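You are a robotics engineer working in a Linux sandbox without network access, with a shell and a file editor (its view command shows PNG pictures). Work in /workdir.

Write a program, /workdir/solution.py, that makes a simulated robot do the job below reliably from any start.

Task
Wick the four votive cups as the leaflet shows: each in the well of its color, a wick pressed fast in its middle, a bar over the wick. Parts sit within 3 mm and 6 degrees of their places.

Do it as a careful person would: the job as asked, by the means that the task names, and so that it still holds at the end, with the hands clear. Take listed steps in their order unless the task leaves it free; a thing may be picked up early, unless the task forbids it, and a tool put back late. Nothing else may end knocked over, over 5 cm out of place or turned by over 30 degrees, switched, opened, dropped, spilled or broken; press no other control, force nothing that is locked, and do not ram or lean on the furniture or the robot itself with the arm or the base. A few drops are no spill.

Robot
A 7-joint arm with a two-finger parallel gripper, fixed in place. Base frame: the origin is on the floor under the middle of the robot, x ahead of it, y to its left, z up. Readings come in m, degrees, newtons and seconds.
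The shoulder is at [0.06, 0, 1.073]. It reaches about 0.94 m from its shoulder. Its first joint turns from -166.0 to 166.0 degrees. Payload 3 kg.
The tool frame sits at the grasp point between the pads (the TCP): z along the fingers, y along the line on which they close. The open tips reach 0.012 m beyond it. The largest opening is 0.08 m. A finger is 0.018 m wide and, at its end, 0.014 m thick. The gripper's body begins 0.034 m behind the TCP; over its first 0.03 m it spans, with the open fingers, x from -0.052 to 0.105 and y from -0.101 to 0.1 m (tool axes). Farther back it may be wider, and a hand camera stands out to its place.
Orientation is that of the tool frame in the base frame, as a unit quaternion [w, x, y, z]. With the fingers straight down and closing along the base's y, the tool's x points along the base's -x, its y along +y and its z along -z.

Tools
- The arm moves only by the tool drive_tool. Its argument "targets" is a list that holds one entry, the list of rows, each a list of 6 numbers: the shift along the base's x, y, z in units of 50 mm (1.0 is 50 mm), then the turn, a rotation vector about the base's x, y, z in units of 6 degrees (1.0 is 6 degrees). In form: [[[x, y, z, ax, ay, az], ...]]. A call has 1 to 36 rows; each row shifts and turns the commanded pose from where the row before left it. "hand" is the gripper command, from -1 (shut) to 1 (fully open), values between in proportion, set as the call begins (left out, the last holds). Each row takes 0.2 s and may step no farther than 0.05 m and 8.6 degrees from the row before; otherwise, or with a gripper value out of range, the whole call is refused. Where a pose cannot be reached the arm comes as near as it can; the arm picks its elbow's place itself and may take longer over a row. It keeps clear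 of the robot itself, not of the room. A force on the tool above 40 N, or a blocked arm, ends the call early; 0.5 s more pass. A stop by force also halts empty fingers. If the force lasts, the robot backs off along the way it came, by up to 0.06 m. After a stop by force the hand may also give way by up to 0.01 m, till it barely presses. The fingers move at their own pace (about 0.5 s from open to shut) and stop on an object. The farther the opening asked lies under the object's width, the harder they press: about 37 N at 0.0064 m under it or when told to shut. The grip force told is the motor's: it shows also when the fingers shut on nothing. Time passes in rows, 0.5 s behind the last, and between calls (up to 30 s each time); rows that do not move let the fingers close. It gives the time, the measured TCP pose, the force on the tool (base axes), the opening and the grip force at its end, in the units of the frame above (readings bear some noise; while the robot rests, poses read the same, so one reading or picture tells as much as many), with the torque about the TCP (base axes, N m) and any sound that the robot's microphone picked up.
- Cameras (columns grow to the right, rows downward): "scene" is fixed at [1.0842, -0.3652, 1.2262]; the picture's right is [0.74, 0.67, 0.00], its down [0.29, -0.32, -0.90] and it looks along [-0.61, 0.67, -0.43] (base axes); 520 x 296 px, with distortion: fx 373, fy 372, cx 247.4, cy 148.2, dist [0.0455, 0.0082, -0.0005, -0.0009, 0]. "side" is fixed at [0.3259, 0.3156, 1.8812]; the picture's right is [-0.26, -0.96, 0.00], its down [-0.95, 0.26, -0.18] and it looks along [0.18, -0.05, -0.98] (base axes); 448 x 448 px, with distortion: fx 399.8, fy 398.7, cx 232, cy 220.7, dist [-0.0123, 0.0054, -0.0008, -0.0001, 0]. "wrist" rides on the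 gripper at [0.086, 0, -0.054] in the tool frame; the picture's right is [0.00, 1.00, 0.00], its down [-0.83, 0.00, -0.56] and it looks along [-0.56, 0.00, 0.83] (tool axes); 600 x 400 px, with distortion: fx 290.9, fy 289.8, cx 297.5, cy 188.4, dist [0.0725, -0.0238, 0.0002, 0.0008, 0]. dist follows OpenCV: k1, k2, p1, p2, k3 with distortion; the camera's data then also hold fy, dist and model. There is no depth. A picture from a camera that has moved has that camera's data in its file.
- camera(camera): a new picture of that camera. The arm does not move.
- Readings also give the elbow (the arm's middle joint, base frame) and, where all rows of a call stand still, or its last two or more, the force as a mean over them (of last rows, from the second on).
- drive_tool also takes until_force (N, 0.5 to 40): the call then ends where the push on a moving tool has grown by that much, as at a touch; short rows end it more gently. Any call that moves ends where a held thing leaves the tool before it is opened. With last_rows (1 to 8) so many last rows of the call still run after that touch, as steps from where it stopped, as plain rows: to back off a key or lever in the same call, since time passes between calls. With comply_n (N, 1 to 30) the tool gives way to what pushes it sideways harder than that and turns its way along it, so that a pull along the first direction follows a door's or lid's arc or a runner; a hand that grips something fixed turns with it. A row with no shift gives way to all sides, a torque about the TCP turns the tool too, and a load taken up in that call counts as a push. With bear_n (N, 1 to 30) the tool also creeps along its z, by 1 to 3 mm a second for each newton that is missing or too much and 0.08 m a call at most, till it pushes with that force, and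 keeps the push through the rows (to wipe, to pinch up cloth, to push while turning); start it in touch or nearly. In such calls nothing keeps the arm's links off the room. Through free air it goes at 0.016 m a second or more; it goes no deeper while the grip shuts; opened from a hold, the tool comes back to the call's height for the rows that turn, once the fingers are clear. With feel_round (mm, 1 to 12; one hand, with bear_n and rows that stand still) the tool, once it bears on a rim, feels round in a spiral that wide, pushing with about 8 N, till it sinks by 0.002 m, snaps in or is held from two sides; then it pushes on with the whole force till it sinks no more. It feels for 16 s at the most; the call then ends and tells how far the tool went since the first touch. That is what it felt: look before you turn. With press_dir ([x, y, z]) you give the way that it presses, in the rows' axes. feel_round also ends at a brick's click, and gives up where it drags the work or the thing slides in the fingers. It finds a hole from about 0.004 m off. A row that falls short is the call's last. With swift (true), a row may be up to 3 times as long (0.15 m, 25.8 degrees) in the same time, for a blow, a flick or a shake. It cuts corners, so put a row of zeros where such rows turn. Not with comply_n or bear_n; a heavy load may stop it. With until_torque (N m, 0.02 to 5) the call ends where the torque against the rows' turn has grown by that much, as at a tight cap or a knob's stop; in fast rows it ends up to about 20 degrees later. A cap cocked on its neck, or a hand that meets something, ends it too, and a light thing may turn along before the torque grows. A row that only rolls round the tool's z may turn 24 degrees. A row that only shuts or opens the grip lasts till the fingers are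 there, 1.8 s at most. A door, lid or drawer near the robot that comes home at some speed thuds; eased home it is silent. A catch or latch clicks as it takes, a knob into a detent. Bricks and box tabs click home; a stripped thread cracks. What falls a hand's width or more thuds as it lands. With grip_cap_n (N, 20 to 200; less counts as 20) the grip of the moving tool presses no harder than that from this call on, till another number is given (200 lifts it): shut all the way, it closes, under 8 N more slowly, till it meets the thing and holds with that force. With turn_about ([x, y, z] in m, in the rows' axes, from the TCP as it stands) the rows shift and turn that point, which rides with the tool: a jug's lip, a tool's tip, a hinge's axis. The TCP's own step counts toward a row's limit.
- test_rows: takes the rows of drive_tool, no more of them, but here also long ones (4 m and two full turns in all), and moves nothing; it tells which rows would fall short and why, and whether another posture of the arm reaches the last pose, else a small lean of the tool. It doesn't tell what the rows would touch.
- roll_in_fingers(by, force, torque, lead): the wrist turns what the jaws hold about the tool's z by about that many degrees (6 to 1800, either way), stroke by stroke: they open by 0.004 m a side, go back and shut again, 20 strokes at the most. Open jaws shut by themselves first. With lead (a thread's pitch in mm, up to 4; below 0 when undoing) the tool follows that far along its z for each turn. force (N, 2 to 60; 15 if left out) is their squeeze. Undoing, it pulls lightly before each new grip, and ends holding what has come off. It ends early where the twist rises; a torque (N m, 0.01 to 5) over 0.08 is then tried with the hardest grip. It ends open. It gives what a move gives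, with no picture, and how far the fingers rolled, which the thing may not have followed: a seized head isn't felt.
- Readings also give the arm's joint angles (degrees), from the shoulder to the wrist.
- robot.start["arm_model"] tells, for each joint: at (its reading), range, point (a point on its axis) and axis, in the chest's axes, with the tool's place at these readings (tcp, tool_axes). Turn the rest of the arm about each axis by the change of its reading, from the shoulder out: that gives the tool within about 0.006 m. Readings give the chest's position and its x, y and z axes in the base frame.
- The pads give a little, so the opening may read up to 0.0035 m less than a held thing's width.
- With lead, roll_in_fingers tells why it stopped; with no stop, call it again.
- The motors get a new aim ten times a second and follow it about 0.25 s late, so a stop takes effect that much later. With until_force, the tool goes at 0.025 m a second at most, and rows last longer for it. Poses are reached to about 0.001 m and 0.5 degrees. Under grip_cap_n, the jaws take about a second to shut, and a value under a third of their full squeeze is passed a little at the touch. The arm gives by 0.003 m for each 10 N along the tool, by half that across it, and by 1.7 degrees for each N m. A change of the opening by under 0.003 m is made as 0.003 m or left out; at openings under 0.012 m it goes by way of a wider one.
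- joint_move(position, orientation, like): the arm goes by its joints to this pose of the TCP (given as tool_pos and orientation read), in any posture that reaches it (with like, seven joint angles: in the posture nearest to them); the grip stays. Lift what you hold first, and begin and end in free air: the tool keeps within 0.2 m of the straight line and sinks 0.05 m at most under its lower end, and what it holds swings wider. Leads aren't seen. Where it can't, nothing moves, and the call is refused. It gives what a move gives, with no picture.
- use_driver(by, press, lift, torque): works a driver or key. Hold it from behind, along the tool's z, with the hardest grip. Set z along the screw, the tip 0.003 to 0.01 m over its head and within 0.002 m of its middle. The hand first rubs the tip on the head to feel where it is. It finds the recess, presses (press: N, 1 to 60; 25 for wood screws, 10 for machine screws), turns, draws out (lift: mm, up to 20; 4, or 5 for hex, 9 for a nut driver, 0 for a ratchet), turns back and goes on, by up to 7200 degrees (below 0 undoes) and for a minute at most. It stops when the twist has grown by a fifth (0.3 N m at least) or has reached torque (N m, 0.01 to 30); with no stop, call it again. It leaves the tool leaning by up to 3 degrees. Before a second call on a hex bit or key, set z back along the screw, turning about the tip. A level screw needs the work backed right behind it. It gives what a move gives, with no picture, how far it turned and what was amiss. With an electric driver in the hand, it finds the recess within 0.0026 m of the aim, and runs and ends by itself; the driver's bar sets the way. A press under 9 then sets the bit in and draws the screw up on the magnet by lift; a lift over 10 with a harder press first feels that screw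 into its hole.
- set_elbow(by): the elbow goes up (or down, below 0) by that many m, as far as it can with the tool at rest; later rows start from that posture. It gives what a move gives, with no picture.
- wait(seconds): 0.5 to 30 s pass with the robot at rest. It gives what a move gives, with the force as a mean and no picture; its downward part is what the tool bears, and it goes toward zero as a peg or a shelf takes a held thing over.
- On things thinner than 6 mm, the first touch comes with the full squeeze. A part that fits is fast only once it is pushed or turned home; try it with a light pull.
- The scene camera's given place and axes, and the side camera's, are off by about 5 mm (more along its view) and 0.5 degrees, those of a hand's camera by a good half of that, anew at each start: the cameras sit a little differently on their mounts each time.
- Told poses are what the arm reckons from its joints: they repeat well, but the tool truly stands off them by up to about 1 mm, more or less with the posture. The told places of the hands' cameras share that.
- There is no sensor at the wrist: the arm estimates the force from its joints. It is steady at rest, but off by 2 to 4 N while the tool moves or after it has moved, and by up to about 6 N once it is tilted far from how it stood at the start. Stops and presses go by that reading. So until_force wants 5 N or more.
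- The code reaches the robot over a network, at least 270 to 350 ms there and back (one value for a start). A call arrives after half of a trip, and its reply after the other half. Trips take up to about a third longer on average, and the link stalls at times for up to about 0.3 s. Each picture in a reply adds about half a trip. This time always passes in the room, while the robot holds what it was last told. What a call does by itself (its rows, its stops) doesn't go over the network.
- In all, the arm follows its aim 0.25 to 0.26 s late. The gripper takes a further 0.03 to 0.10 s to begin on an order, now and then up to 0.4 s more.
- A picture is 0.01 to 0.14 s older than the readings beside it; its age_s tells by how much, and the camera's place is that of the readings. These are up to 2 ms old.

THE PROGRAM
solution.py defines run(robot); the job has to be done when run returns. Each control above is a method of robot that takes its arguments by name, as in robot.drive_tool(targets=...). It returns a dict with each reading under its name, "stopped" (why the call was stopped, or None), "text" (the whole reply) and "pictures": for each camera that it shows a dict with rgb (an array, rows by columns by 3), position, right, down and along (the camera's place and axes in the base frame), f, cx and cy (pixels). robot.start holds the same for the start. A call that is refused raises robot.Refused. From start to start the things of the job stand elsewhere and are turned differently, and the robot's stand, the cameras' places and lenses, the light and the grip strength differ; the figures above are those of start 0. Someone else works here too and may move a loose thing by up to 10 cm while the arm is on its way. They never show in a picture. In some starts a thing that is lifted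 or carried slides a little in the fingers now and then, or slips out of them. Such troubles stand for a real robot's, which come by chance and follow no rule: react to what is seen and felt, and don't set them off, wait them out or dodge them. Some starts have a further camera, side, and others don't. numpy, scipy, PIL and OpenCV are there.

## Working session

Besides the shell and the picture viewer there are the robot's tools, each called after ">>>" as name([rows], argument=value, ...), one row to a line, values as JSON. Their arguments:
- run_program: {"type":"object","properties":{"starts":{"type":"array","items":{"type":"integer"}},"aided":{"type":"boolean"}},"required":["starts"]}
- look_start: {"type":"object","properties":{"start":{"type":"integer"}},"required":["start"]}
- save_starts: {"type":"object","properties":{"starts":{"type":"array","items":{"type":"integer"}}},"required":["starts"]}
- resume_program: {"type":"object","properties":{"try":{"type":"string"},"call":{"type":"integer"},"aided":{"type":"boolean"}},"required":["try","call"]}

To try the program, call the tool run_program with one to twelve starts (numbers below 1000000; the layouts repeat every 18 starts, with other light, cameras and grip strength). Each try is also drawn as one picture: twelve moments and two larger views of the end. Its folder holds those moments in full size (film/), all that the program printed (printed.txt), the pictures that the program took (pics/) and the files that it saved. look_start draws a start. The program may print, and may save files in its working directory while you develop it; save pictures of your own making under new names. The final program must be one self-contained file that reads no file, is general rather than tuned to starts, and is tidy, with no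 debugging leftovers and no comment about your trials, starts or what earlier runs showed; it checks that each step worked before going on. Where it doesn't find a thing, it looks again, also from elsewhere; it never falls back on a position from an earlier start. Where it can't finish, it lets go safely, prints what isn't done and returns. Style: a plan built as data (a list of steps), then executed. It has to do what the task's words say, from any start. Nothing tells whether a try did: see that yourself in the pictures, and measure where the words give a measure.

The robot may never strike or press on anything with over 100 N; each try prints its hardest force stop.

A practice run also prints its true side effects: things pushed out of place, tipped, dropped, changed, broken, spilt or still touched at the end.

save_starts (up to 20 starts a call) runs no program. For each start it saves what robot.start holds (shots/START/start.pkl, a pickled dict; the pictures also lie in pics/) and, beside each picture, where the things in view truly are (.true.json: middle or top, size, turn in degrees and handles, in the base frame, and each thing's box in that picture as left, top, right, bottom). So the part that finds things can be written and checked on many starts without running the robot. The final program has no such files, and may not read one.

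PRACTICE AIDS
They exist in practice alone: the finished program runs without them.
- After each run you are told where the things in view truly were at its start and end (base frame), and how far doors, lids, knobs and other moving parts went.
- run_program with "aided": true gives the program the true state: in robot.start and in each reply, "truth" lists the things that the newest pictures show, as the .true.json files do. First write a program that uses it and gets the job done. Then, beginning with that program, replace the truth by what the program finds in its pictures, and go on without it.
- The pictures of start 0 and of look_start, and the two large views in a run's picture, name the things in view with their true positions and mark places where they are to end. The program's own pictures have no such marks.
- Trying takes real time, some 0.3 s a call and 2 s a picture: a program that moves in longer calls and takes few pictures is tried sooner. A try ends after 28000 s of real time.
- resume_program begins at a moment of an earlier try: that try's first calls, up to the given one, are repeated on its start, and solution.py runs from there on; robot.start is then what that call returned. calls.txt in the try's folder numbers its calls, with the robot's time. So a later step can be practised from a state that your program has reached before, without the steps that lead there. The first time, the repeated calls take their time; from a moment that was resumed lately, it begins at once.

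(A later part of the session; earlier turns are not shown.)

```bash
cd /workdir && wc -l src/*.py && cat src/a_vision.py
```

```text
  489 src/a_vision.py
  813 src/b_job.py
   69 src/z_debug.py
 1371 total
"""Wick four votive cups: seat each cup in the well of its colour, press a wick fast in it, lay a bar over the wick.

All things are found in the wrist camera's pictures, by matching their outlines. Lengths are in m, angles in degrees.
A pose is [x, y, z, yaw, lean about x, lean about y] of a cup's rim, a wick's foot, a bar's top, the plate's top or the
leaflet's foot. A shape is a pair of arrays: points on an outline and the outline's direction at each of them.
"""
import copy
from dataclasses import dataclass

import cv2
import numpy as np
from scipy.spatial import Delaunay
from scipy.spatial.transform import Rotation

# ---------------------------------------------------------------------------------------------------------- dimensions

COLOURS = ("white", "green", "blue", "red")
TABLE = 0.74
PLATE_LENGTH, PLATE_WIDTH, PLATE_TOP = 0.35, 0.11, TABLE + 0.02
SLOTS = (-0.129, -0.043, 0.043, 0.129)
WELL_ASIDE, WELL_RADIUS, WELL_FLOOR = 0.012, 0.0288, PLATE_TOP - 0.008
LABEL_ASIDE, LABEL_LENGTH, LABEL_WIDTH = -0.0371, 0.0659, 0.0185
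CUP_RADIUS, CUP_BORE, CUP_HEIGHT, CUP_FLOOR, CUP_FLANK = 0.028, 0.025, 0.052, 0.006, 0.0485
WICK_HEIGHT, WICK_WIDTH, TAB_RADIUS = 0.075, 0.0024, 0.01
BAR_LENGTH, BAR_WIDTH, BAR_HEIGHT, BAR_BODY, HOLE_RADIUS = 0.074, 0.016, 0.014, 0.009, 0.002
LEAFLET_WIDTH, LEAFLET_RISE = 0.42, np.array([0, 0.135, 0.265])
SEATED_RIM = WELL_FLOOR + CUP_HEIGHT
ON_TABLE = {"cup": TABLE + CUP_HEIGHT, "wick": TABLE, "bar": TABLE + BAR_HEIGHT}
IN_PLACE = {"cup": SEATED_RIM, "wick": WELL_FLOOR + CUP_FLOOR, "bar": SEATED_RIM + BAR_BODY}

SHOULDER = np.array([0.06, 0, 1.073])
CAMERA_PLACE = np.array([0.0862, 0, -0.0536])
CAMERA_AXES = np.array([[0, 1, 0], [-0.827, 0, -0.5622], [-0.5622, 0, 0.827]]).T
UP = np.array([0, 0, 1.0])


# ------------------------------------------------------------------------------------------------------------ geometry

def unit(angle):
    return np.array([np.cos(np.radians(angle)), np.sin(np.radians(angle)), 0])


def bearing(vector):
    return float(np.degrees(np.arctan2(vector[1], vector[0])))


def apart(a, b):
    """Level distance between two places."""
    return float(np.hypot(a[0] - b[0], a[1] - b[1]))


def level(vector):
    return np.array([vector[0], vector[1], 0])


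def wrap(angle, middle=0.0, period=360):
    return middle + (angle - middle + period / 2) % period - period / 2


def turn(vector):
    return Rotation.from_rotvec(vector, degrees=True).as_matrix()


def pose_at(place, z, yaw=0.0):
    return np.array([place[0], place[1], z, yaw, 0, 0])


def axes_of(pose):
    return turn([0, 0, pose[3]]) @ turn([pose[4], pose[5], 0])


def carry(points, pose):
    return np.asarray(points) @ axes_of(pose).T + pose[:3]


def grid(xs, ys, zs):
    return np.stack(np.meshgrid(xs, ys, zs), -1).reshape(-1, 3)


def arc(radius, count, centre=(0, 0, 0), middle=0, half=180):
    angles = np.radians(middle + half * ((2 * np.arange(count) + 1) / count - 1))
    cos, sin = np.cos(angles), np.sin(angles)
    return np.stack([radius * np.c_[cos, sin, 0 * cos] + centre, np.c_[-sin, cos, 0 * cos]])


def line(start, end, count):
    start, span = np.array(start, float), np.subtract(end, start)
    share = (np.arange(count)[:, None] + 0.5) / count
    return np.stack([start + share * span, span / np.linalg.norm(span) + 0 * share])


def join(*shapes):
    return np.concatenate(shapes, 1)


def rectangle(length, width, step, centre=(0, 0, 0)):
    corners = np.array([(-1, -1, 0), (1, -1, 0), (1, 1, 0), (-1, 1, 0)]) * [length / 2, width / 2, 0] + centre
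    return join(*[line(corners[i], corners[(i + 1) % 4], round((length, width)[i % 2] / step)) for i in range(4)])


def posed(shape, pose):
    return np.stack([carry(shape[0], pose), shape[1] @ axes_of(pose).T])


def shifted(shape, offsets):
    """The shape once for each offset."""
    return np.stack(np.broadcast_arrays(shape[0] + offsets[..., None, :], shape[1]))


PLATE_EDGES = join(rectangle(PLATE_LENGTH, PLATE_WIDTH, 0.005),
                   *[arc(WELL_RADIUS, 48, (u, WELL_ASIDE, 0)) for u in SLOTS],
                   *[rectangle(LABEL_LENGTH, LABEL_WIDTH, 0.004, (u, LABEL_ASIDE, 0)) for u in SLOTS])
RIM_EDGES = join(arc(CUP_RADIUS - 0.00015, 72), arc(CUP_BORE, 72))
TAB_EDGE = arc(TAB_RADIUS - 0.0002, 32, (0, 0, 0.001))
ROD = line([0, 0, 0.016], [0, 0, WICK_HEIGHT - 0.002], 32)
ROD_END = line([0, 0, WICK_HEIGHT - 0.016], [0, 0, WICK_HEIGHT - 0.002], 12)
BAR_TOP = rectangle(BAR_LENGTH, BAR_WIDTH, 0.002)
BAR_EDGES = join(BAR_TOP, arc(HOLE_RADIUS, 16))
LEAFLET_EDGES = join(line([-LEAFLET_WIDTH / 2, 0, 0], [LEAFLET_WIDTH / 2, 0, 0], 42),
                     *[line([x, 0, 0], [x, 0, 0] + LEAFLET_RISE / 2, 15) for x in (-LEAFLET_WIDTH / 2, LEAFLET_WIDTH / 2)])

SURFACES = {
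    "cup": np.concatenate([arc(CUP_RADIUS, 24, (0, 0, z))[0] for z in np.linspace(-CUP_HEIGHT, 0, 4)]),
    "wick": np.r_[grid(0, 0, np.linspace(0, WICK_HEIGHT, 11)), TAB_EDGE[0, ::4]],
    "bar": grid(np.linspace(-0.5, 0.5, 13) * BAR_LENGTH, [-BAR_WIDTH / 2, BAR_WIDTH / 2], [-BAR_BODY, 0]),
    "plate": grid(np.linspace(-0.5, 0.5, 36) * PLATE_LENGTH, np.linspace(-0.5, 0.5, 7) * PLATE_WIDTH, 0),
    "leaflet": np.concatenate([grid(np.linspace(-0.5, 0.5, 29) * LEAFLET_WIDTH, 0, 0) + share * LEAFLET_RISE
                               for share in np.linspace(0, 1, 21)]),
}


# ------------------------------------------------------------------------------------------------------------ pictures

def sample(image, pixels, border=cv2.BORDER_REPLICATE):
    """The image's values at an array of pixel places."""
    rows = np.ascontiguousarray(pixels, np.float32).reshape(-1, pixels.shape[-2], 2)
    values = cv2.remap(image, rows, None, cv2.INTER_LINEAR, borderMode=border)
    return values.reshape(pixels.shape[:-1] + image.shape[2:])


def slopes(image):
    return cv2.Sobel(image, -1, 1, 0, scale=1 / 8), cv2.Sobel(image, -1, 0, 1, scale=1 / 8)


class View:
    """A wrist picture with its camera; mount is the camera's shift and turn from where it is told to sit."""

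    def __init__(self, picture, mount, opening):
        left, _, right = np.linalg.svd(np.array([picture[key] for key in ("right", "down", "along")]).T)
        self.told_axes, self.told_place = left @ right, np.array(picture["position"], float)
        self.tool_axes = self.told_axes @ CAMERA_AXES.T
        self.tool = self.told_place - self.tool_axes @ CAMERA_PLACE
        self.focal = np.array([picture["f"], picture["fy"]])
        self.centre = np.array([picture["cx"], picture["cy"]])
        self.lens = np.array(picture["dist"], float)
        self.remount(mount)

        self.tone = cv2.GaussianBlur(np.asarray(picture["rgb"], np.float32) + 20, (0, 0), 0.7)
        self.log = np.log(self.tone)
        self.grain = 2.5 * float(np.sqrt(np.median(np.square(slopes(self.log)).sum((0, 3)))))
        self.wood = np.median(self.log[::4, ::4] - self.log[::4, ::4, 1:2], (0, 1))
        self.clear = np.ones(self.log.shape[:2], np.float32)
        pad = grid([-0.011, 0.011], [-0.001, 0.016], [-0.008, 0.0115])
        shank = np.r_[grid([-0.011, 0.011], [0.007, 0.016], -0.006), grid([-0.014, 0.016], [0.008, 0.04], -0.05)]
        fingers = [(part + [0, opening / 2, 0]) * [1, side, 1] for part in (pad, shank) for side in (-1, 1)]
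        self.clear = self.without(*[self.tool + part @ self.tool_axes.T for part in fingers]).clear

    def remount(self, mount):
        self.place = self.told_place + self.told_axes @ mount[:3]
        self.axes = self.told_axes @ turn(mount[3:])

    def unmasked(self):
        view = copy.copy(self)
        view.clear = np.ones_like(self.clear)
        return view

    def without(self, *bodies):
        """The same view with whatever these convex bodies cover left out."""
        view = copy.copy(self)
        view.clear = self.clear.copy()
        for body in bodies:
            body = body[(body - self.place) @ self.axes[:, 2] > 0.01]
            if len(body) > 2:
                hull = cv2.convexHull(self.project(body).round().astype(np.int32))
                cv2.fillConvexPoly(view.clear, hull, 0)
                cv2.polylines(view.clear, [hull], True, 0, 5)
        return view

    def project(self, points):
        local = (points - self.place) @ self.axes
        depth = np.maximum(local[..., 2], 1e-3)
        x, y = np.clip(local[..., 0] / depth, -1.5, 1.5), np.clip(local[..., 1] / depth, -1.2, 1.2)
        k1, k2, p1, p2, k3 = self.lens
        r = x * x + y * y
        gain = 1 + r * (k1 + r * (k2 + r * k3))
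        bent = [x * gain + 2 * p1 * x * y + p2 * (r + 2 * x * x), y * gain + p1 * (r + 2 * y * y) + 2 * p2 * x * y]
        return np.stack(bent, -1) * self.focal + self.centre

    def pixel(self, points):
        """The size of a pixel at these points."""
        return np.linalg.norm(points - self.place, axis=-1) / self.focal[0]

    def usable(self, pixels):
        return sample(self.clear, pixels, cv2.BORDER_CONSTANT) > 0.99

    def shows(self, points):
        return self.usable(self.project(np.atleast_2d(points)))

    def colours(self, points):
        return sample(self.log, self.project(np.atleast_2d(points)))

    def across(self, shape):
        """The shape's pixels, and the unit steps across it there."""
        pixels = self.project(shape[0])
        ahead = self.project(shape[0] + 1e-4 * shape[1]) - pixels
        return pixels, ahead[..., ::-1] * [1, -1] / (np.linalg.norm(ahead, axis=-1, keepdims=True) + 1e-12)

    def edge_score(self, shape):
        """How much of the shape lies along edges of the picture, up to 1."""
        pixels, normal = self.across(shape)
        over, along = (np.square(sample(self.log, pixels + step) - sample(self.log, pixels - step)).sum(-1) / 2
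                       for step in (0.7 * normal, 0.7 * normal[..., ::-1] * [1, -1]))
        return np.mean((over - along) / (over + along + self.grain ** 2) * self.usable(pixels), -1)

    def rod_score(self, shape):
        """How much of the shape lies along a thin stripe, up to 1."""
        pixels, normal = self.across(shape)
        step = (WICK_WIDTH / 2 / self.pixel(shape[0]) + 1.5)[..., None] * normal
        middle, left, right = (sample(self.log, pixels + side * step) for side in (0, -1, 1))
        power = np.maximum((left - middle) * (right - middle), 0).sum(-1)
        return np.mean(power / (power + self.grain ** 2) * self.usable(pixels), -1)

    def seek(self, shape, reach, width):
        """For each point the step across the shape to the nearest clear edge (or stripe that wide), and its weight."""
        pixels, normal = self.across(shape)
        steps = np.arange(-reach - 0.5, reach + 0.6, 0.5)
        ways = pixels[:, None] + steps[:, None] * normal[:, None]

        def contrast(aside):
            near, far = (sample(self.tone, ways + ((aside + more) * normal)[:, None]) for more in (-0.6, 0.6))
            return np.linalg.norm(far - near, axis=-1)

        half = np.maximum(width / 2 / self.pixel(shape[0]), 0.9)[:, None]
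        strength = np.sqrt(contrast(half) * contrast(-half)) if width else contrast(0)
        peak = (strength[:, 1:-1] >= strength[:, :-2]) & (strength[:, 1:-1] >= strength[:, 2:])
        best = np.argmax(peak * strength[:, 1:-1] * np.exp(-(steps[1:-1] / reach) ** 2), 1)
        each = np.arange(len(best))
        before, top, after = (strength[each, best + i] for i in range(3))
        found, usable = peak[each, best], self.usable(pixels)
        shift = steps[best + 1] + found * 0.25 * (before - after) / np.minimum(before - 2 * top + after, -1e-9)
        noise = 0.7 * self.grain * sample(self.tone, pixels).mean(-1)
        return pixels, normal, shift, found * usable * top ** 2 / (top ** 2 + noise ** 2), usable


class Overhead:
    """A view redrawn as from straight above, true to scale for things at the height z."""

    def __init__(self, view, z):
        height = view.place[2] - z
        self.pitch = height / view.focal[0]
        spread = np.array(view.clear.shape[::-1]) / 2 / view.focal
        rays = grid([-spread[0], 0, spread[0]], [-spread[1], 0, spread[1]], 1) @ view.axes.T
        corners = view.place + height * np.clip(rays / np.maximum(-rays[:, 2:], 0.1), -1.5, 1.5)
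        self.origin = np.array([*corners.min(0)[:2], z])
        xs, ys = (np.arange(self.origin[i], corners[:, i].max(), self.pitch) for i in (0, 1))
        pixels = view.project(np.stack(np.broadcast_arrays(xs, ys[:, None], z), -1))
        self.log, self.clear, self.grain = sample(view.log, pixels), view.usable(pixels), view.grain

    def place(self, column, row):
        return self.origin + self.pitch * np.array([column, row, 0])

    def blur(self, image, size):
        return cv2.GaussianBlur(image, (0, 0), size / self.pitch)

    def match(self, shape):
        """The edge score of a level shape, for every place."""
        gx, gy = slopes(self.log)
        weight = self.clear / ((gx * gx + gy * gy).sum(-1) + self.grain ** 2)
        columns, rows = np.round(shape[0, :, :2] / self.pitch).astype(int).T
        half = max(np.abs(columns).max(), np.abs(rows).max())
        double = 2 * np.arctan2(shape[1, :, 0], -shape[1, :, 1])
        score = 0
        for field, part in ((gx * gx - gy * gy, np.cos(double)), (2 * gx * gy, np.sin(double))):
            kernel = np.zeros((2 * half + 1, 2 * half + 1), np.float32)
            np.add.at(kernel, (rows + half, columns + half), part / len(part))
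            score = score + cv2.filter2D(field.sum(-1) * weight, -1, kernel, borderType=cv2.BORDER_CONSTANT)
        return score

    def peaks(self, score, least, spacing, most):
        size = 2 * int(spacing / self.pitch) + 1
        tops = (score >= cv2.dilate(score, np.ones((size, size), np.uint8))) & (score > least) & self.clear
        found = sorted(zip(*np.nonzero(tops)), key=lambda at: -score[at])[:most]
        return [(self.place(column, row), float(score[row, column])) for row, column in found]


def fit(model, guess, spread, reaches=(3, 2, 1.5, 1.5, 1.5)):
    """Pull a model onto the pictures' edges; model(values) lists (view, shape, stripe width or 0).

    spread tells how far each value is likely to be off. Gives the values and the share of the outline that fits.
    """
    spread, change = np.array(spread, float), np.zeros(len(guess))
    identity = np.eye(len(guess))
    for reach in reaches:
        found = [view.seek(shape, reach, width) for view, shape, width in model(guess + change * spread)]
        pixels, normal, shift, weight, usable = (np.concatenate(parts) for parts in zip(*found))
        rates = np.zeros((len(pixels), len(guess)))
        for i in np.nonzero(spread)[0]:
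            moved = [view.project(shape[0]) for view, shape, _ in model(guess + (change + identity[i] / 1e3) * spread)]
            rates[:, i] = ((np.concatenate(moved) - pixels) * normal).sum(-1) * 1e3
        step = np.zeros(len(guess))
        for _ in range(6):
            trust = weight / (1 + ((shift - rates @ step) / (0.3 * reach)) ** 2) ** 2
            step = np.linalg.solve(rates.T @ (rates * trust[:, None]) + identity, rates.T @ (trust * shift) - change)
        change += step
    fitting = np.sum(weight * (np.abs(shift - rates @ step) < 0.8))
    return guess + change * spread, float(fitting / max(usable.sum(), 0.3 * len(usable)))


# ------------------------------------------------------------------------------------------------------ finding things

@dataclass(eq=False)
class Part:
    kind: str
    pose: np.ndarray
    score: float = 1.0
    colour: str = None
    seen_from: float = np.inf
    misses: int = 0

    def surface(self):
        return carry(SURFACES[self.kind], self.pose)


def colour_name(log):
    red, green, blue = log
    if red - green > 0.45 and green - blue < 0.45:
        return "red"
    if green - red > 0.05 and green - blue > 0.2:
        return "green"
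    if blue - red > 0.12:
        return "blue"
    if abs(red - green) < 0.25 and green - blue < 0.38:
        return "white"
    return None


def find_cups(view):
    overhead = Overhead(view, ON_TABLE["cup"])
    found = overhead.peaks(overhead.match(join(arc(CUP_RADIUS, 150), arc(CUP_BORE - 0.0003, 150))), 0.72, 0.02, 12)
    cups = [Part("cup", pose_at(place, place[2]), score,
                 colour_name(np.median(view.colours(arc(CUP_BORE - 0.003, 40, place)[0]), 0))) for place, score in found]
    return [cup for cup in cups if cup.colour]


def find_wicks(view):
    """Wicks show as grey discs on the yellower wood, each with a rod rising from its middle."""
    overhead = Overhead(view, TABLE + 0.001)
    blueness = overhead.log[..., 2] - overhead.log[..., 0]
    nudges = 0.8 * overhead.pitch * grid(range(-2, 3), range(-2, 3), 0)
    wicks = []
    for place, _ in overhead.peaks(overhead.blur(blueness, 0.005) - overhead.blur(blueness, 0.014), 0.015, 0.012, 120):
        inner, outer = (view.colours(arc(radius, 24, place)[0]) for radius in (0.006, 0.015))
        steps = (inner - outer) @ [-1, 0, 1]
        step = np.median(steps)
        tab, ground = (np.median(ring - ring[:, 1:2], 0) for ring in (inner, outer))
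        glare = np.median(outer[:, 1]) > np.log(255)
        on_wood = step > 0.09 and np.abs(ground - view.wood).max() < 0.12
        if not (glare or on_wood) or step > 0.4 or np.abs(tab - [0.04, 0, -0.06]).max() > 0.12:
            continue
        spots = level(place) + TABLE * UP + nudges
        disc, rod = view.edge_score(shifted(TAB_EDGE, spots)), view.rod_score(shifted(ROD, spots))
        best = np.argmax(disc + rod)
        even = np.mean(np.abs(steps - step) < 0.35 * step)
        score = max(0.4 * disc[best] + 0.4 * even + 0.2 * rod[best], glare * (0.4 * disc[best] + 0.6 * rod[best]))
        if score > 0.6:
            wicks.append(Part("wick", pose_at(spots[best], TABLE), float(score)))
    return wicks


def find_bars(view):
    """Bars show as oblongs round a dark dot."""
    overhead = Overhead(view, ON_TABLE["bar"])
    red = overhead.log[..., 0]
    dots = (overhead.blur(red, 0.004) - overhead.blur(red, 0.001)) * (overhead.blur(red - overhead.log[..., 2], 0.005) > 0.08)
    yaws = np.arange(0, 180, 2.0)
    outlines = np.stack([posed(BAR_TOP[:, ::2], pose_at([0, 0], 0, yaw)) for yaw in yaws], 1)
    bars = []
    for place, _ in overhead.peaks(dots, 0.04, 0.006, 400):
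        if np.percentile(view.colours(arc(0.0055, 12, place)[0])[:, 0], 20) - view.colours(place)[0, 0] > 0.06:
            scores = view.edge_score(shifted(outlines, place))
            if scores.max() > 0.68:
                bars.append(Part("bar", pose_at(place, place[2], yaws[scores.argmax()]), float(scores.max())))
    return bars


def find_plate(view):
    """The plate's likeliest pose, from pairs of coloured labels, and its score."""
    overhead = Overhead(view, PLATE_TOP)
    red, green, blue = np.moveaxis(overhead.log, -1, 0)
    labels = []
    for vivid in (red - green > 0.35, np.minimum(green - red, green - blue) > 0.02, blue - red > 0.03):
        mask = cv2.morphologyEx((vivid & overhead.clear).astype(np.uint8), cv2.MORPH_CLOSE, np.ones((5, 5), np.uint8))
        for outline in cv2.findContours(mask, cv2.RETR_EXTERNAL, cv2.CHAIN_APPROX_SIMPLE)[0]:
            middle, size, _ = cv2.minAreaRect(outline)
            if np.all(np.abs(np.sort(size) * overhead.pitch - [LABEL_WIDTH, LABEL_LENGTH]) < [0.008, 0.012]):
                labels.append(overhead.place(*middle))
    poses = []
    for first in labels:
        for second in labels:
            gaps, yaw = apart(first, second) / (SLOTS[1] - SLOTS[0]), bearing(second - first)
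            if round(gaps) in (1, 2, 3) and abs(gaps - round(gaps)) < 0.08:
                poses += [pose_at(first - u * unit(yaw) - LABEL_ASIDE * unit(yaw + 90), PLATE_TOP, yaw)
                          for u in SLOTS[:-round(gaps)]]
    scored = [(pose, float(view.edge_score(posed(PLATE_EDGES, pose)))) for pose in poses]
    return max(scored, key=lambda found: found[1], default=(None, 0.0))


def read_labels(views, plate):
    """Which colour belongs to which slot of the plate."""
    slots = {}
    for u in SLOTS:
        patch = carry(grid(u + np.linspace(-0.03, 0.03, 21), LABEL_ASIDE + np.array([-0.007, 0.007]), 0), plate)
        names = [colour_name(np.median(view.colours(patch), 0)) for view in views if view.shows(patch).all()]
        slots[max(COLOURS, key=lambda name: names.count(name) * (1 if name == "white" else 3))] = u
    return slots


def find_leaflet(views, plate):
    """The leaflet's pose, from the long line behind the plate where the wood gives way to paper, and its score."""
    along, back = np.arange(-0.55, 0.55, 0.01), np.arange(0.04, 0.5, 0.004)
    blueness = [view.log[..., 2] - view.log[..., 0] for view in views]
    best = (None, 0.0)
    for yaw in bearing(plate - np.r_[SHOULDER, 0, 0, 0]) - 90 + np.arange(-45, 46, 1.5):
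        behind = unit(yaw + 90)
        points = level(plate) + TABLE * UP + along[:, None] * unit(yaw) + back[:, None, None] * behind
        paler = seen = 0
        for view, blue in zip(views, blueness):
            near, far = view.project(points - 0.006 * behind), view.project(points + 0.006 * behind)
            usable = view.usable(near) & view.usable(far)
            paler = paler + usable * np.clip((sample(blue, far) - sample(blue, near)) / 0.08, -1, 1)
            seen = seen + usable
        local = np.abs((points - plate[:3]) @ axes_of(plate))
        off_plate = (local[..., 0] > PLATE_LENGTH / 2 + 0.015) | (local[..., 1] > PLATE_WIDTH / 2 + 0.015)
        scores = (off_plate * paler / np.maximum(seen, 1)).astype(np.float32)
        scores = cv2.GaussianBlur(cv2.blur(scores, (41, 1), borderType=cv2.BORDER_CONSTANT), (3, 3), 0)
        if scores.max() > best[1]:
            best = pose_at(points.reshape(-1, 3)[scores.argmax()], TABLE, yaw), float(scores.max())
    return best


# ---------------------------------------------------------------------------------------------------- measuring things

def outline(kind, view, pose):
    """What a thing at this pose shows to the view, as terms for fit."""
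    if kind == "wick":
        return [(view, posed(TAB_EDGE, pose), 0), (view, posed(ROD, pose), WICK_WIDTH)]
    if kind not in ("cup", "held cup"):
        return [(view, posed({"rim": RIM_EDGES, "bar": BAR_EDGES, "plate": PLATE_EDGES}[kind], pose), 0)]
    eye = (view.place - pose[:3]) @ axes_of(pose)
    front, half = bearing(eye), np.degrees(np.arccos(min(CUP_RADIUS / np.hypot(eye[0], eye[1]), 0.99)))
    foot = arc(CUP_RADIUS, 32, -CUP_FLANK * UP, front, 0.8 * half)
    if kind == "held cup":
        sides = [arc(CUP_RADIUS - 0.0003, 12, middle=front + side * 82, half=22) for side in (-1, 1)]
        return [(view.unmasked(), posed(join(foot, arc(CUP_BORE, 48, middle=front, half=105), *sides), pose), 0)]
    flanks = [CUP_RADIUS * unit(front + side * half) for side in (-1, 1)]
    return [(view, posed(join(foot, RIM_EDGES, *[line(x - 0.046 * UP, x - 0.012 * UP, 12) for x in flanks]), pose), 0)]


def measure(kind, view, guess, spread, search=(0.004, 0.004, 0)):
    """A thing's exact pose near the guess, and how well it fits; search spans the tool's level x and y, and up."""
    heading = bearing(view.tool_axes[:, 1]) - 90
    step = 1.5 * view.pixel(guess[:3])
    offsets = grid(*[step * np.arange(-(span // step), span // step + 1) for span in search]) @ turn([0, 0, heading]).T
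    scores = -np.linalg.norm(offsets, axis=1) * 5
    for seen, shape, width in outline(kind, view, guess):
        scores += (seen.rod_score if width else seen.edge_score)(shifted(shape[:, ::2], offsets))
    return fit(lambda pose: outline(kind, view, pose), guess + np.r_[offsets[scores.argmax()], 0, 0, 0], spread)


def calibrate(views, plate):
    """The camera's mount and the plate's pose that make all views of the plate agree."""
    def model(values):
        for view in views:
            view.remount(values[:6])
        return [(view, posed(PLATE_EDGES, values[6:]), 0) for view in views]

    spread = [0.004] * 3 + [0.4] * 3 + [0.005, 0.005, 0, 1, 0, 0]
    values, quality = fit(model, np.r_[np.zeros(6), plate], spread, (9, 7, 5, 4, 3, 2, 1.5, 1.5, 1.5))
    return values[:6], values[6:], quality
```

```bash
cd /workdir && sed -n 1,420p src/b_job.py
```

```text
# ------------------------------------------------------------------------------------------------------------- the arm

CRUISE = 0.925
UPPER_ARM, FOREARM, FOREARM_KINK, FULL_STRETCH = 0.3266, 0.3928, 12, 0.712
WRIST_TURN, LEAST_BEND = (-105, 195), 2


class Setback(Exception):
    """A step went wrong, in a way that another attempt may mend."""


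def stance_at(place, heading, tilt=0.0):
    """Where and how the hand stands: x, y, z, the way that its camera side faces away from, its fingers' tilt."""
    return np.array([place[0], place[1], place[2], heading, tilt])


def tool_axes(stance):
    return turn([0, 0, stance[3]]) @ turn([0, -stance[4], 0]) @ np.diag([-1.0, 1, -1])


def backed_off(stance, distance):
    return stance_at(stance[:3] - distance * tool_axes(stance)[:, 2], *stance[3:])


def raised(stance, z):
    return stance_at([*stance[:2], max(z, stance[2])], *stance[3:])


def azimuth(place):
    return bearing(place[:3] - SHOULDER)


def around(radius, angle, z):
    return level(SHOULDER) + radius * unit(angle) + z * UP


def heading_at(place, heading):
    """The heading, counted the way round that the wrist can turn at this place."""
    return wrap(heading, azimuth(place) + np.mean(WRIST_TURN))


def reachable(stance):
    """Whether the arm gets there with its elbow up and its wrist bent the usual way."""
    fingers = tool_axes(stance)[:, 2]
    root = stance[:3] - 0.21 * fingers - SHOULDER
    outward = root - (root @ fingers) * fingers
    wrist = root - 0.088 * outward / np.linalg.norm(outward)
    stretch = np.linalg.norm(wrist)
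    if not (0.25 < stretch < FULL_STRETCH and WRIST_TURN[0] <= stance[3] - azimuth(stance) <= WRIST_TURN[1]):
        return False
    at_wrist = np.arccos((stretch ** 2 + FOREARM ** 2 - UPPER_ARM ** 2) / (2 * FOREARM * stretch))
    dip = np.degrees(at_wrist - np.arcsin(wrist[2] / stretch)) + FOREARM_KINK
    ahead, aside = stance[4] * unit(stance[3] - bearing(wrist))[:2]
    return 90 - dip - ahead + 0.4 * abs(aside) > LEAST_BEND


def sweep(start, goal, step=0.045):
    """Stances from start to goal, swinging round the robot."""
    ends = np.array([[apart(s, SHOULDER), azimuth(s), *s[2:]] for s in (start, goal)])
    change = ends[1] - ends[0]
    length = np.linalg.norm([change[0], np.radians(change[1]) * ends[:, 0].max(), change[2]])
    count = int(max(length / step, np.hypot(*change[3:]) / 7)) + 1
    return [stance_at(around(*values[:3]), *values[3:]) for values in np.linspace(*ends, count + 1)[1:]]


def hand_boxes(opening):
    """Middles and half sizes of boxes that enclose the hand, and its fingers unless the opening is None."""
    boxes = [[(-0.052, -0.101, -0.064), (0.105, 0.101, -0.034)],
             [(-0.06, -0.101, -0.13), (0.11, 0.101, -0.064)],
             [(-0.07, -0.07, -0.27), (0.07, 0.07, -0.13)]]
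    for side in () if opening is None else (-1, 1):
        gap = side * opening / 2
        boxes += [[(-0.009, gap, -0.007), (0.009, gap + side * 0.014, 0.012)],
                  [(-0.013, gap, -0.034), (0.013, gap + side * 0.026, -0.007)]]
    boxes = np.array(boxes)
    return boxes.mean(1), np.abs(boxes[:, 1] - boxes[:, 0]) / 2


def clearance(stance, opening, points):
    """The least gap between the hand and the points or the table."""
    axes, (middles, halves) = tool_axes(stance), hand_boxes(opening)
    local = (points - stance[:3]) @ axes
    gaps = np.linalg.norm(np.maximum(np.abs(local[:, None] - middles) - halves, 0), axis=-1)
    lowest = stance[2] + (middles[:3] @ axes[2] - halves[:3] @ np.abs(axes[2])).min()
    return float(min(gaps.min(initial=1.0), lowest - TABLE))


class Arm:
    def __init__(self, robot):
        self.robot, self.reading = robot, robot.start

    @property
    def place(self):
        return np.array(self.reading["tool_pos"])

    @property
    def axes(self):
        return Rotation.from_quat(np.roll(self.reading["orientation"], -1)).as_matrix()

    @property
    def stance(self):
        heading, fingers = heading_at(self.place, bearing(self.axes[:, 1]) - 90), self.axes[:, 2]
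        return stance_at(self.place, heading, np.degrees(np.arctan2(fingers @ unit(heading), -fingers[2])))

    @property
    def opening(self):
        return self.reading["opening"]

    def drive(self, moves, rest=1, opening=None, **options):
        """Run moves (shift, turn), then rest for some rows. Tells whether all of them ran."""
        rows = []
        for shift, twist in moves:
            count = int(max(np.linalg.norm(shift) / 0.049, np.linalg.norm(twist) / 8.5)) + 1
            rows += [(np.r_[shift / 0.05, twist / 6] / count).tolist()] * count
        rows += [[0.0] * 6] * rest
        if opening is not None:
            options["hand"] = float(opening / 0.04 - 1)
        for first in range(0, len(rows), 36):
            self.reading = self.robot.drive_tool(targets=[rows[first:first + 36]], **options)
            if self.reading["stopped"]:
                return False
        return True

    def follow(self, stances, opening=None):
        """Go through the stances in free air. Tells whether the last one was reached."""
        places = [self.place] + [stance[:3] for stance in stances]
        axes = [self.axes] + [tool_axes(stance) for stance in stances]
        twists = [Rotation.from_matrix(b @ a.T).as_rotvec(degrees=True) for a, b in zip(axes, axes[1:])]
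        self.drive(zip(np.diff(places, axis=0), twists), opening=opening)
        askew = np.degrees(Rotation.from_matrix(axes[-1] @ self.axes.T).magnitude())
        return np.linalg.norm(places[-1] - self.place) < 0.004 and askew < 2

    def shift(self, by, step=0.01, **options):
        count = int(np.linalg.norm(by) / step) + 1
        return self.drive([(by / count, np.zeros(3))] * count, **options)

    def ease(self, by):
        """Shift slowly and stop at a touch. Tells whether the way was free."""
        return self.shift(by, 0.003, until_force=6)

    def rise(self, z):
        if self.place[2] < z - 0.002:
            self.shift((z - self.place[2]) * UP, 0.02)

    def grip(self, opening):
        self.drive([], rest=3, opening=opening)

    def feel_in(self, force, radius):
        self.drive([], rest=2, bear_n=force, feel_round=radius)

    @property
    def contorted(self):
        joints = self.reading["joint angles"]
        return abs(joints[2]) > 30 or abs(joints[4]) > 110

    def regroup(self):
        """Go up and into the plain posture, by the joints."""
        self.rise(1.0)
        angle = float(np.clip(azimuth(self.place), -140, 140))
        stance = stance_at(around(0.5, angle, 1.05), angle)
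        orientation = np.roll(Rotation.from_matrix(tool_axes(stance)).as_quat(), 1)
        self.reading = self.robot.joint_move(position=stance[:3].tolist(), orientation=orientation.tolist(),
                                             like=[angle, 0, 0, 120, 0, 60, 0])

    def picture(self):
        return self.robot.camera(camera="wrist")["pictures"]["wrist"]


# ------------------------------------------------------------------------------------------------------ taking a thing

GRIP_HEIGHT = {"cup": -0.012, "wick": 0.067, "bar": 0.0055}
LOOK_DISTANCE, LAST_LOOK_DISTANCE = 0.1, 0.035
LEAST_GAP, EASY_GAP = 0.004, 0.014


@dataclass
class Grip:
    """A way to take a part. Only a plain grip will do for placing it; with any other it is first set down handier."""
    turned: float
    tilt: float
    along: float
    opening: float
    width: float
    cost: float
    plain: bool

    def stance(self, part):
        place = part.pose[:3] + GRIP_HEIGHT[part.kind] * UP + self.along * unit(part.pose[3])
        return stance_at(place, heading_at(place, part.pose[3] + self.turned), self.tilt)


def grips_for(kind):
    if kind == "bar":
        tilts = (0, -10, 10, -20, -30, -38, -44)
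        grips = [Grip(side + skew, tilt, along, 0.034 + 0.0003 * abs(skew), BAR_WIDTH,
                      abs(tilt) + 1.5 * abs(skew) + 800 * abs(along), not (skew or tilt or along))
                 for side in (0, 180) for skew in (0, -10, 10, -20, 20, -30, 30) for tilt in tilts
                 for along in (0, -0.012, 0.012, -0.024, 0.024)]
        return grips + [Grip(side, tilt, 0, 0.08, BAR_LENGTH, 45 + abs(tilt), False) for side in (90, 270) for tilt in tilts]
    opening, width, steepest = {"cup": (0.076, 2 * CUP_RADIUS, 30), "wick": (0.026, WICK_WIDTH, 45)}[kind]
    return [Grip(turned, tilt, 0, opening, width, abs(tilt), tilt == 0)
            for turned in range(0, 360, 15) for tilt in (0, 10, -10, 20, -20, 30, -30, 38, -38, 45, -45) if abs(tilt) <= steepest]


GRIPS = {kind: grips_for(kind) for kind in GRIP_HEIGHT}


def grip_gap(part, grip, obstacles):
    """The hand's least gap to other things while it comes for the part and lifts it."""
    stance = grip.stance(part)
    way = [backed_off(stance, distance) for distance in (0, 0.03, 0.06, LOOK_DISTANCE)] + [raised(stance, stance[2] + 0.03)]
    if not all(map(reachable, way)) or clearance(stance, None, part.surface()) < LEAST_GAP:
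        return 0.0
    near = obstacles[np.linalg.norm(obstacles - stance[:3], axis=1) < 0.35]
    return min(clearance(step, grip.opening, near) for step in way)


def best_grip(part, obstacles, plain_only=False):
    """The handiest grip that keeps clear of the obstacles, and its cost."""
    def effort(grip):
        return grip.cost + 30 * (not grip.plain) + abs(grip.stance(part)[3] - azimuth(part.pose)) / 30

    best = (None, np.inf)
    for grip in sorted((grip for grip in GRIPS[part.kind] if grip.plain or not plain_only), key=effort):
        if effort(grip) >= best[1]:
            break
        gap = grip_gap(part, grip, obstacles)
        cost = effort(grip) + 6000 * max(EASY_GAP - gap, 0) + 200 * max(0.03 - gap, 0)
        if gap >= LEAST_GAP and cost < best[1]:
            best = grip, cost
    return best


# ------------------------------------------------------------------------------------------------------------- the job

LYING = {"cup": [0.003, 0.003, 0.0005, 0, 0.3, 0.3],
         "wick": [0.003, 0.003, 0.0003, 0, 0.5, 0.5],
         "bar": [0.003, 0.003, 0.0003, 3, 0, 0],
         "plate": [0.003, 0.003, 0.0003, 1, 0, 0]}
FREE = [0.003, 0.003, 0.003, 3, 2, 2]
MOVABLE = [0.002, 0.002, 0.003, 0, 1, 1]
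SEATED = {"cup": [0.003, 0.003, 0.001, 0, 1, 1], "bar": [0.003, 0.003, 0.001, 3, 1, 1]}
HELD = {"cup": ("held cup", [0.003, 0.003, 0.003, 0, 2, 2], (0.003, 0.001, 0.007), (0,)),
        "wick": ("wick", [0.002, 0.002, 0.005, 0, 1, 1], (0.004, 0.002, 0.012), (0,)),
        "bar": ("bar", FREE, (0.004, 0.001, 0.005), (0, -2.5, 2.5))}
GOOD_FIT = 0.4
RELEASE = {"cup": 0.066, "wick": 0.016, "bar": 0.023}
PRESS_DEPTHS = (0.002, 0.0025, 0.0015, 0.003) * 7


class Job:
    def __init__(self, robot):
        self.arm = Arm(robot)
        self.mount = np.zeros(6)
        self.plate = self.leaflet = None
        self.slots, self.loose, self.table_marks = {}, [], None
        self.placed, self.pressed = {colour: {} for colour in COLOURS}, set()
        self.held = self.held_grip = None

    # Knowing where things are

    def look(self):
        return View(self.arm.picture(), self.mount, self.arm.opening)

    def look_from(self, stance):
        self.travel(stance)
        return self.look()

    def fixtures(self):
        """The plate, the leaflet and whatever is in place on the plate."""
        return [part for part in (self.plate, self.leaflet) if part] + \
               [part for parts in self.placed.values() for part in parts.values()]

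    def obstacles(self, but=None):
        """Points on all known things but this part and what it rests on."""
        return np.concatenate([part.surface() for part in self.fixtures() + self.loose
                               if but is None or part is self.plate or apart(part.pose, but.pose) > 0.01])

    def well(self, colour):
        return carry([self.slots[colour], WELL_ASIDE, 0], self.plate.pose)

    def still_loose(self, kind, colour=None):
        """How many parts of this kind should lie about."""
        unplaced = sum(kind not in self.placed[name] for name in ([colour] if colour else COLOURS))
        return unplaced - bool(self.held and (self.held.kind, self.held.colour) == (kind, colour))

    def known(self, kind, colour=None):
        return [part for part in self.loose if (part.kind, part.colour) == (kind, colour)]

    def missing(self):
        wanted = [("cup", colour) for colour in COLOURS] + [("wick", None), ("bar", None)]
        return [key for key in wanted
                if sum(not part.misses and part.score > 0.75 for part in self.known(*key)) < self.still_loose(*key)]

    def take_stock(self, view):
        """Bring the list of loose parts up to date with what the view shows."""
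        off_plate = view.without(*[part.surface() for part in self.fixtures()])
        cups = [cup for cup in find_cups(view) if min(apart(cup.pose, point) for point in self.plate.surface()) > 0.02]
        on_wood = off_plate.without(*[cup.surface() for cup in cups])
        sightings = cups + [part for part in find_wicks(view) + find_bars(view) if on_wood.shows(part.pose[:3])[0]]
        for part in self.loose:
            part.misses += bool((off_plate if part.kind == "cup" else on_wood).shows(part.surface()).all())
        for seen in sightings:
            seen.seen_from = float(np.linalg.norm(seen.pose[:3] - view.place))
            twin = next((part for part in self.loose if part.kind == seen.kind and apart(part.pose, seen.pose) < 0.014), None)
            if twin is None:
                self.loose.append(seen)
                continue
            if seen.seen_from < twin.seen_from or apart(twin.pose, seen.pose) > 0.005:
                seen.pose[3] = wrap(seen.pose[3], twin.pose[3], 180)
                twin.pose, twin.seen_from = seen.pose, seen.seen_from
            if seen.score > twin.score:
                twin.score, twin.colour = seen.score, seen.colour
            twin.misses = 0
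        for key in {(part.kind, part.colour) for part in self.loose}:
            surplus = sorted(self.known(*key), key=lambda part: (part.misses, -part.score))[self.still_loose(*key):]
            self.loose = [part for part in self.loose if not (part in surplus and part.misses)]

    def search(self, near):
        """Look from more and more places, beginning near there, till no part is missing."""
        angles = azimuth(self.plate.pose) + np.arange(-60, 61, 15)
        stances = [stance_at(around(radius, angle, z), angle, tilt) for angle in angles[np.abs(angles) < 135]
                   for radius, z, tilt in ((0.52, 1.05, -22), (0.64, 1.0, -8))]
        stances = [stance for stance in stances if clearance(stance, 0.08, self.leaflet.surface()) > 0.04]
        stances.sort(key=lambda stance: apart(stance, near))
        for stance in stances:
            if not self.missing():
                return
            self.take_stock(self.look_from(stance))

    def track_plate(self, view):
        """Measure the plate anew in this view, and move what stands on it along. Tells whether it was there."""
        view = view.without(*[part.surface() for parts in self.placed.values() for part in parts.values()])
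        pose, quality = measure("plate", view, self.plate.pose, LYING["plate"])
        if quality > 0.6:
            self.move_plate(pose)
        return quality > 0.6

    def move_plate(self, pose):
        for parts in self.placed.values():
            for part in parts.values():
                part.pose[:2] = carry((part.pose[:3] - self.plate.pose[:3]) @ axes_of(self.plate.pose), pose)[:2]
                part.pose[3] += wrap(pose[3] - self.plate.pose[3])
        self.plate.pose = pose

    def find_plate_again(self):
        middle = azimuth(self.plate.pose)
        for angle in middle + np.array([0, -15, 15, -30, 30]):
            view = self.look_from(stance_at(around(0.56, angle, 1.06), angle, -22))
            pose, score = find_plate(view)
            if score > 0.3:
                self.move_plate(measure("plate", view, pose, LYING["plate"])[0])
                return
        raise Setback("the plate is not to be seen")

    # Getting about

    def route(self, goal):
        """Stances that lead to the goal: up, across by a way that clears the leaflet, and down."""
        start = self.arm.stance
        ends = over_start, over_goal = raised(start, CRUISE), raised(goal, CRUISE)
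        for radius in (None, 0.68, 0.62, 0.54, 0.46):
            inner = [stance_at(around(min(radius, apart(end, SHOULDER)), azimuth(end), end[2]), end[3])
                     for end in ends if radius]
            way = [over_start, *inner, over_goal]
            across = [stance for a, b in zip(way, way[1:]) for stance in sweep(a, b)]
            gaps = [clearance(stance, 0.08, self.leaflet.surface()) if self.leaflet else 1 for stance in [over_start] + across]
            if min(gaps) > min(0.035, gaps[0] - 0.002, gaps[-1] - 0.002) and all(map(reachable, across[1:-1])):
                break
        return sweep(start, over_start, 0.03) + across + sweep(over_goal, goal, 0.025)

    def travel(self, goal, opening=None):
        if self.arm.contorted and not self.held:
            self.arm.regroup()
        for _ in range(2):
            arrived = self.arm.follow(self.route(goal), opening)
            self.check_hold()
            if arrived:
                return
            self.arm.regroup()
        raise Setback("the arm does not get where it should")

    def check_hold(self):
        """Give up a part that has slipped out; over a well, it is taken to have fallen into it."""
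        if self.held and self.arm.opening < self.held_grip.width / 2:
            kind = self.held.kind
            for colour in COLOURS:
                if self.held and kind not in self.placed[colour] and apart(self.well(colour), self.arm.place) < 0.008:
                    self.let_go(colour)
            self.held = None
            raise Setback(f"the {kind} slipped out of the fingers")

    def held_pose(self):
        """Where the held part is if it has not slid."""
        stance = self.arm.stance
        yaw = stance[3] if self.held.kind == "bar" else 0
        return pose_at(stance, stance[2] - GRIP_HEIGHT[self.held.kind], yaw)

    def hidden(self):
        """The body that blocks the camera's sight, if one is held."""
        return [carry(SURFACES[self.held.kind] * 1.15, self.held_pose())] if self.held else []

    # Fetching a part

    def choose(self, kind, colour):
        if (kind, colour) in self.missing():
            doubtful = sorted(self.known(kind, colour), key=lambda part: (-part.misses, part.score))
            self.search(doubtful[0].pose if doubtful else self.arm.place)
        options = [(part, *best_grip(part, self.obstacles(part))) for part in self.known(kind, colour)]
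        options = [option for option in options if option[1]]
        if not options:
            raise Setback(f"there is no {kind} that the hand can get at")
        return min(options, key=lambda option: option[2] + 200 * (option[0].misses + max(0.8 - option[0].score, 0)))[:2]

    def confirm(self, part, view):
        """Measure a loose part closely. Tells whether it is still where it was."""
        in_front = [other.surface() for other in self.fixtures() + self.loose
                    if other.kind == "cup" and apart(other.pose, view.place) < apart(part.pose, view.place) - 0.01]
```

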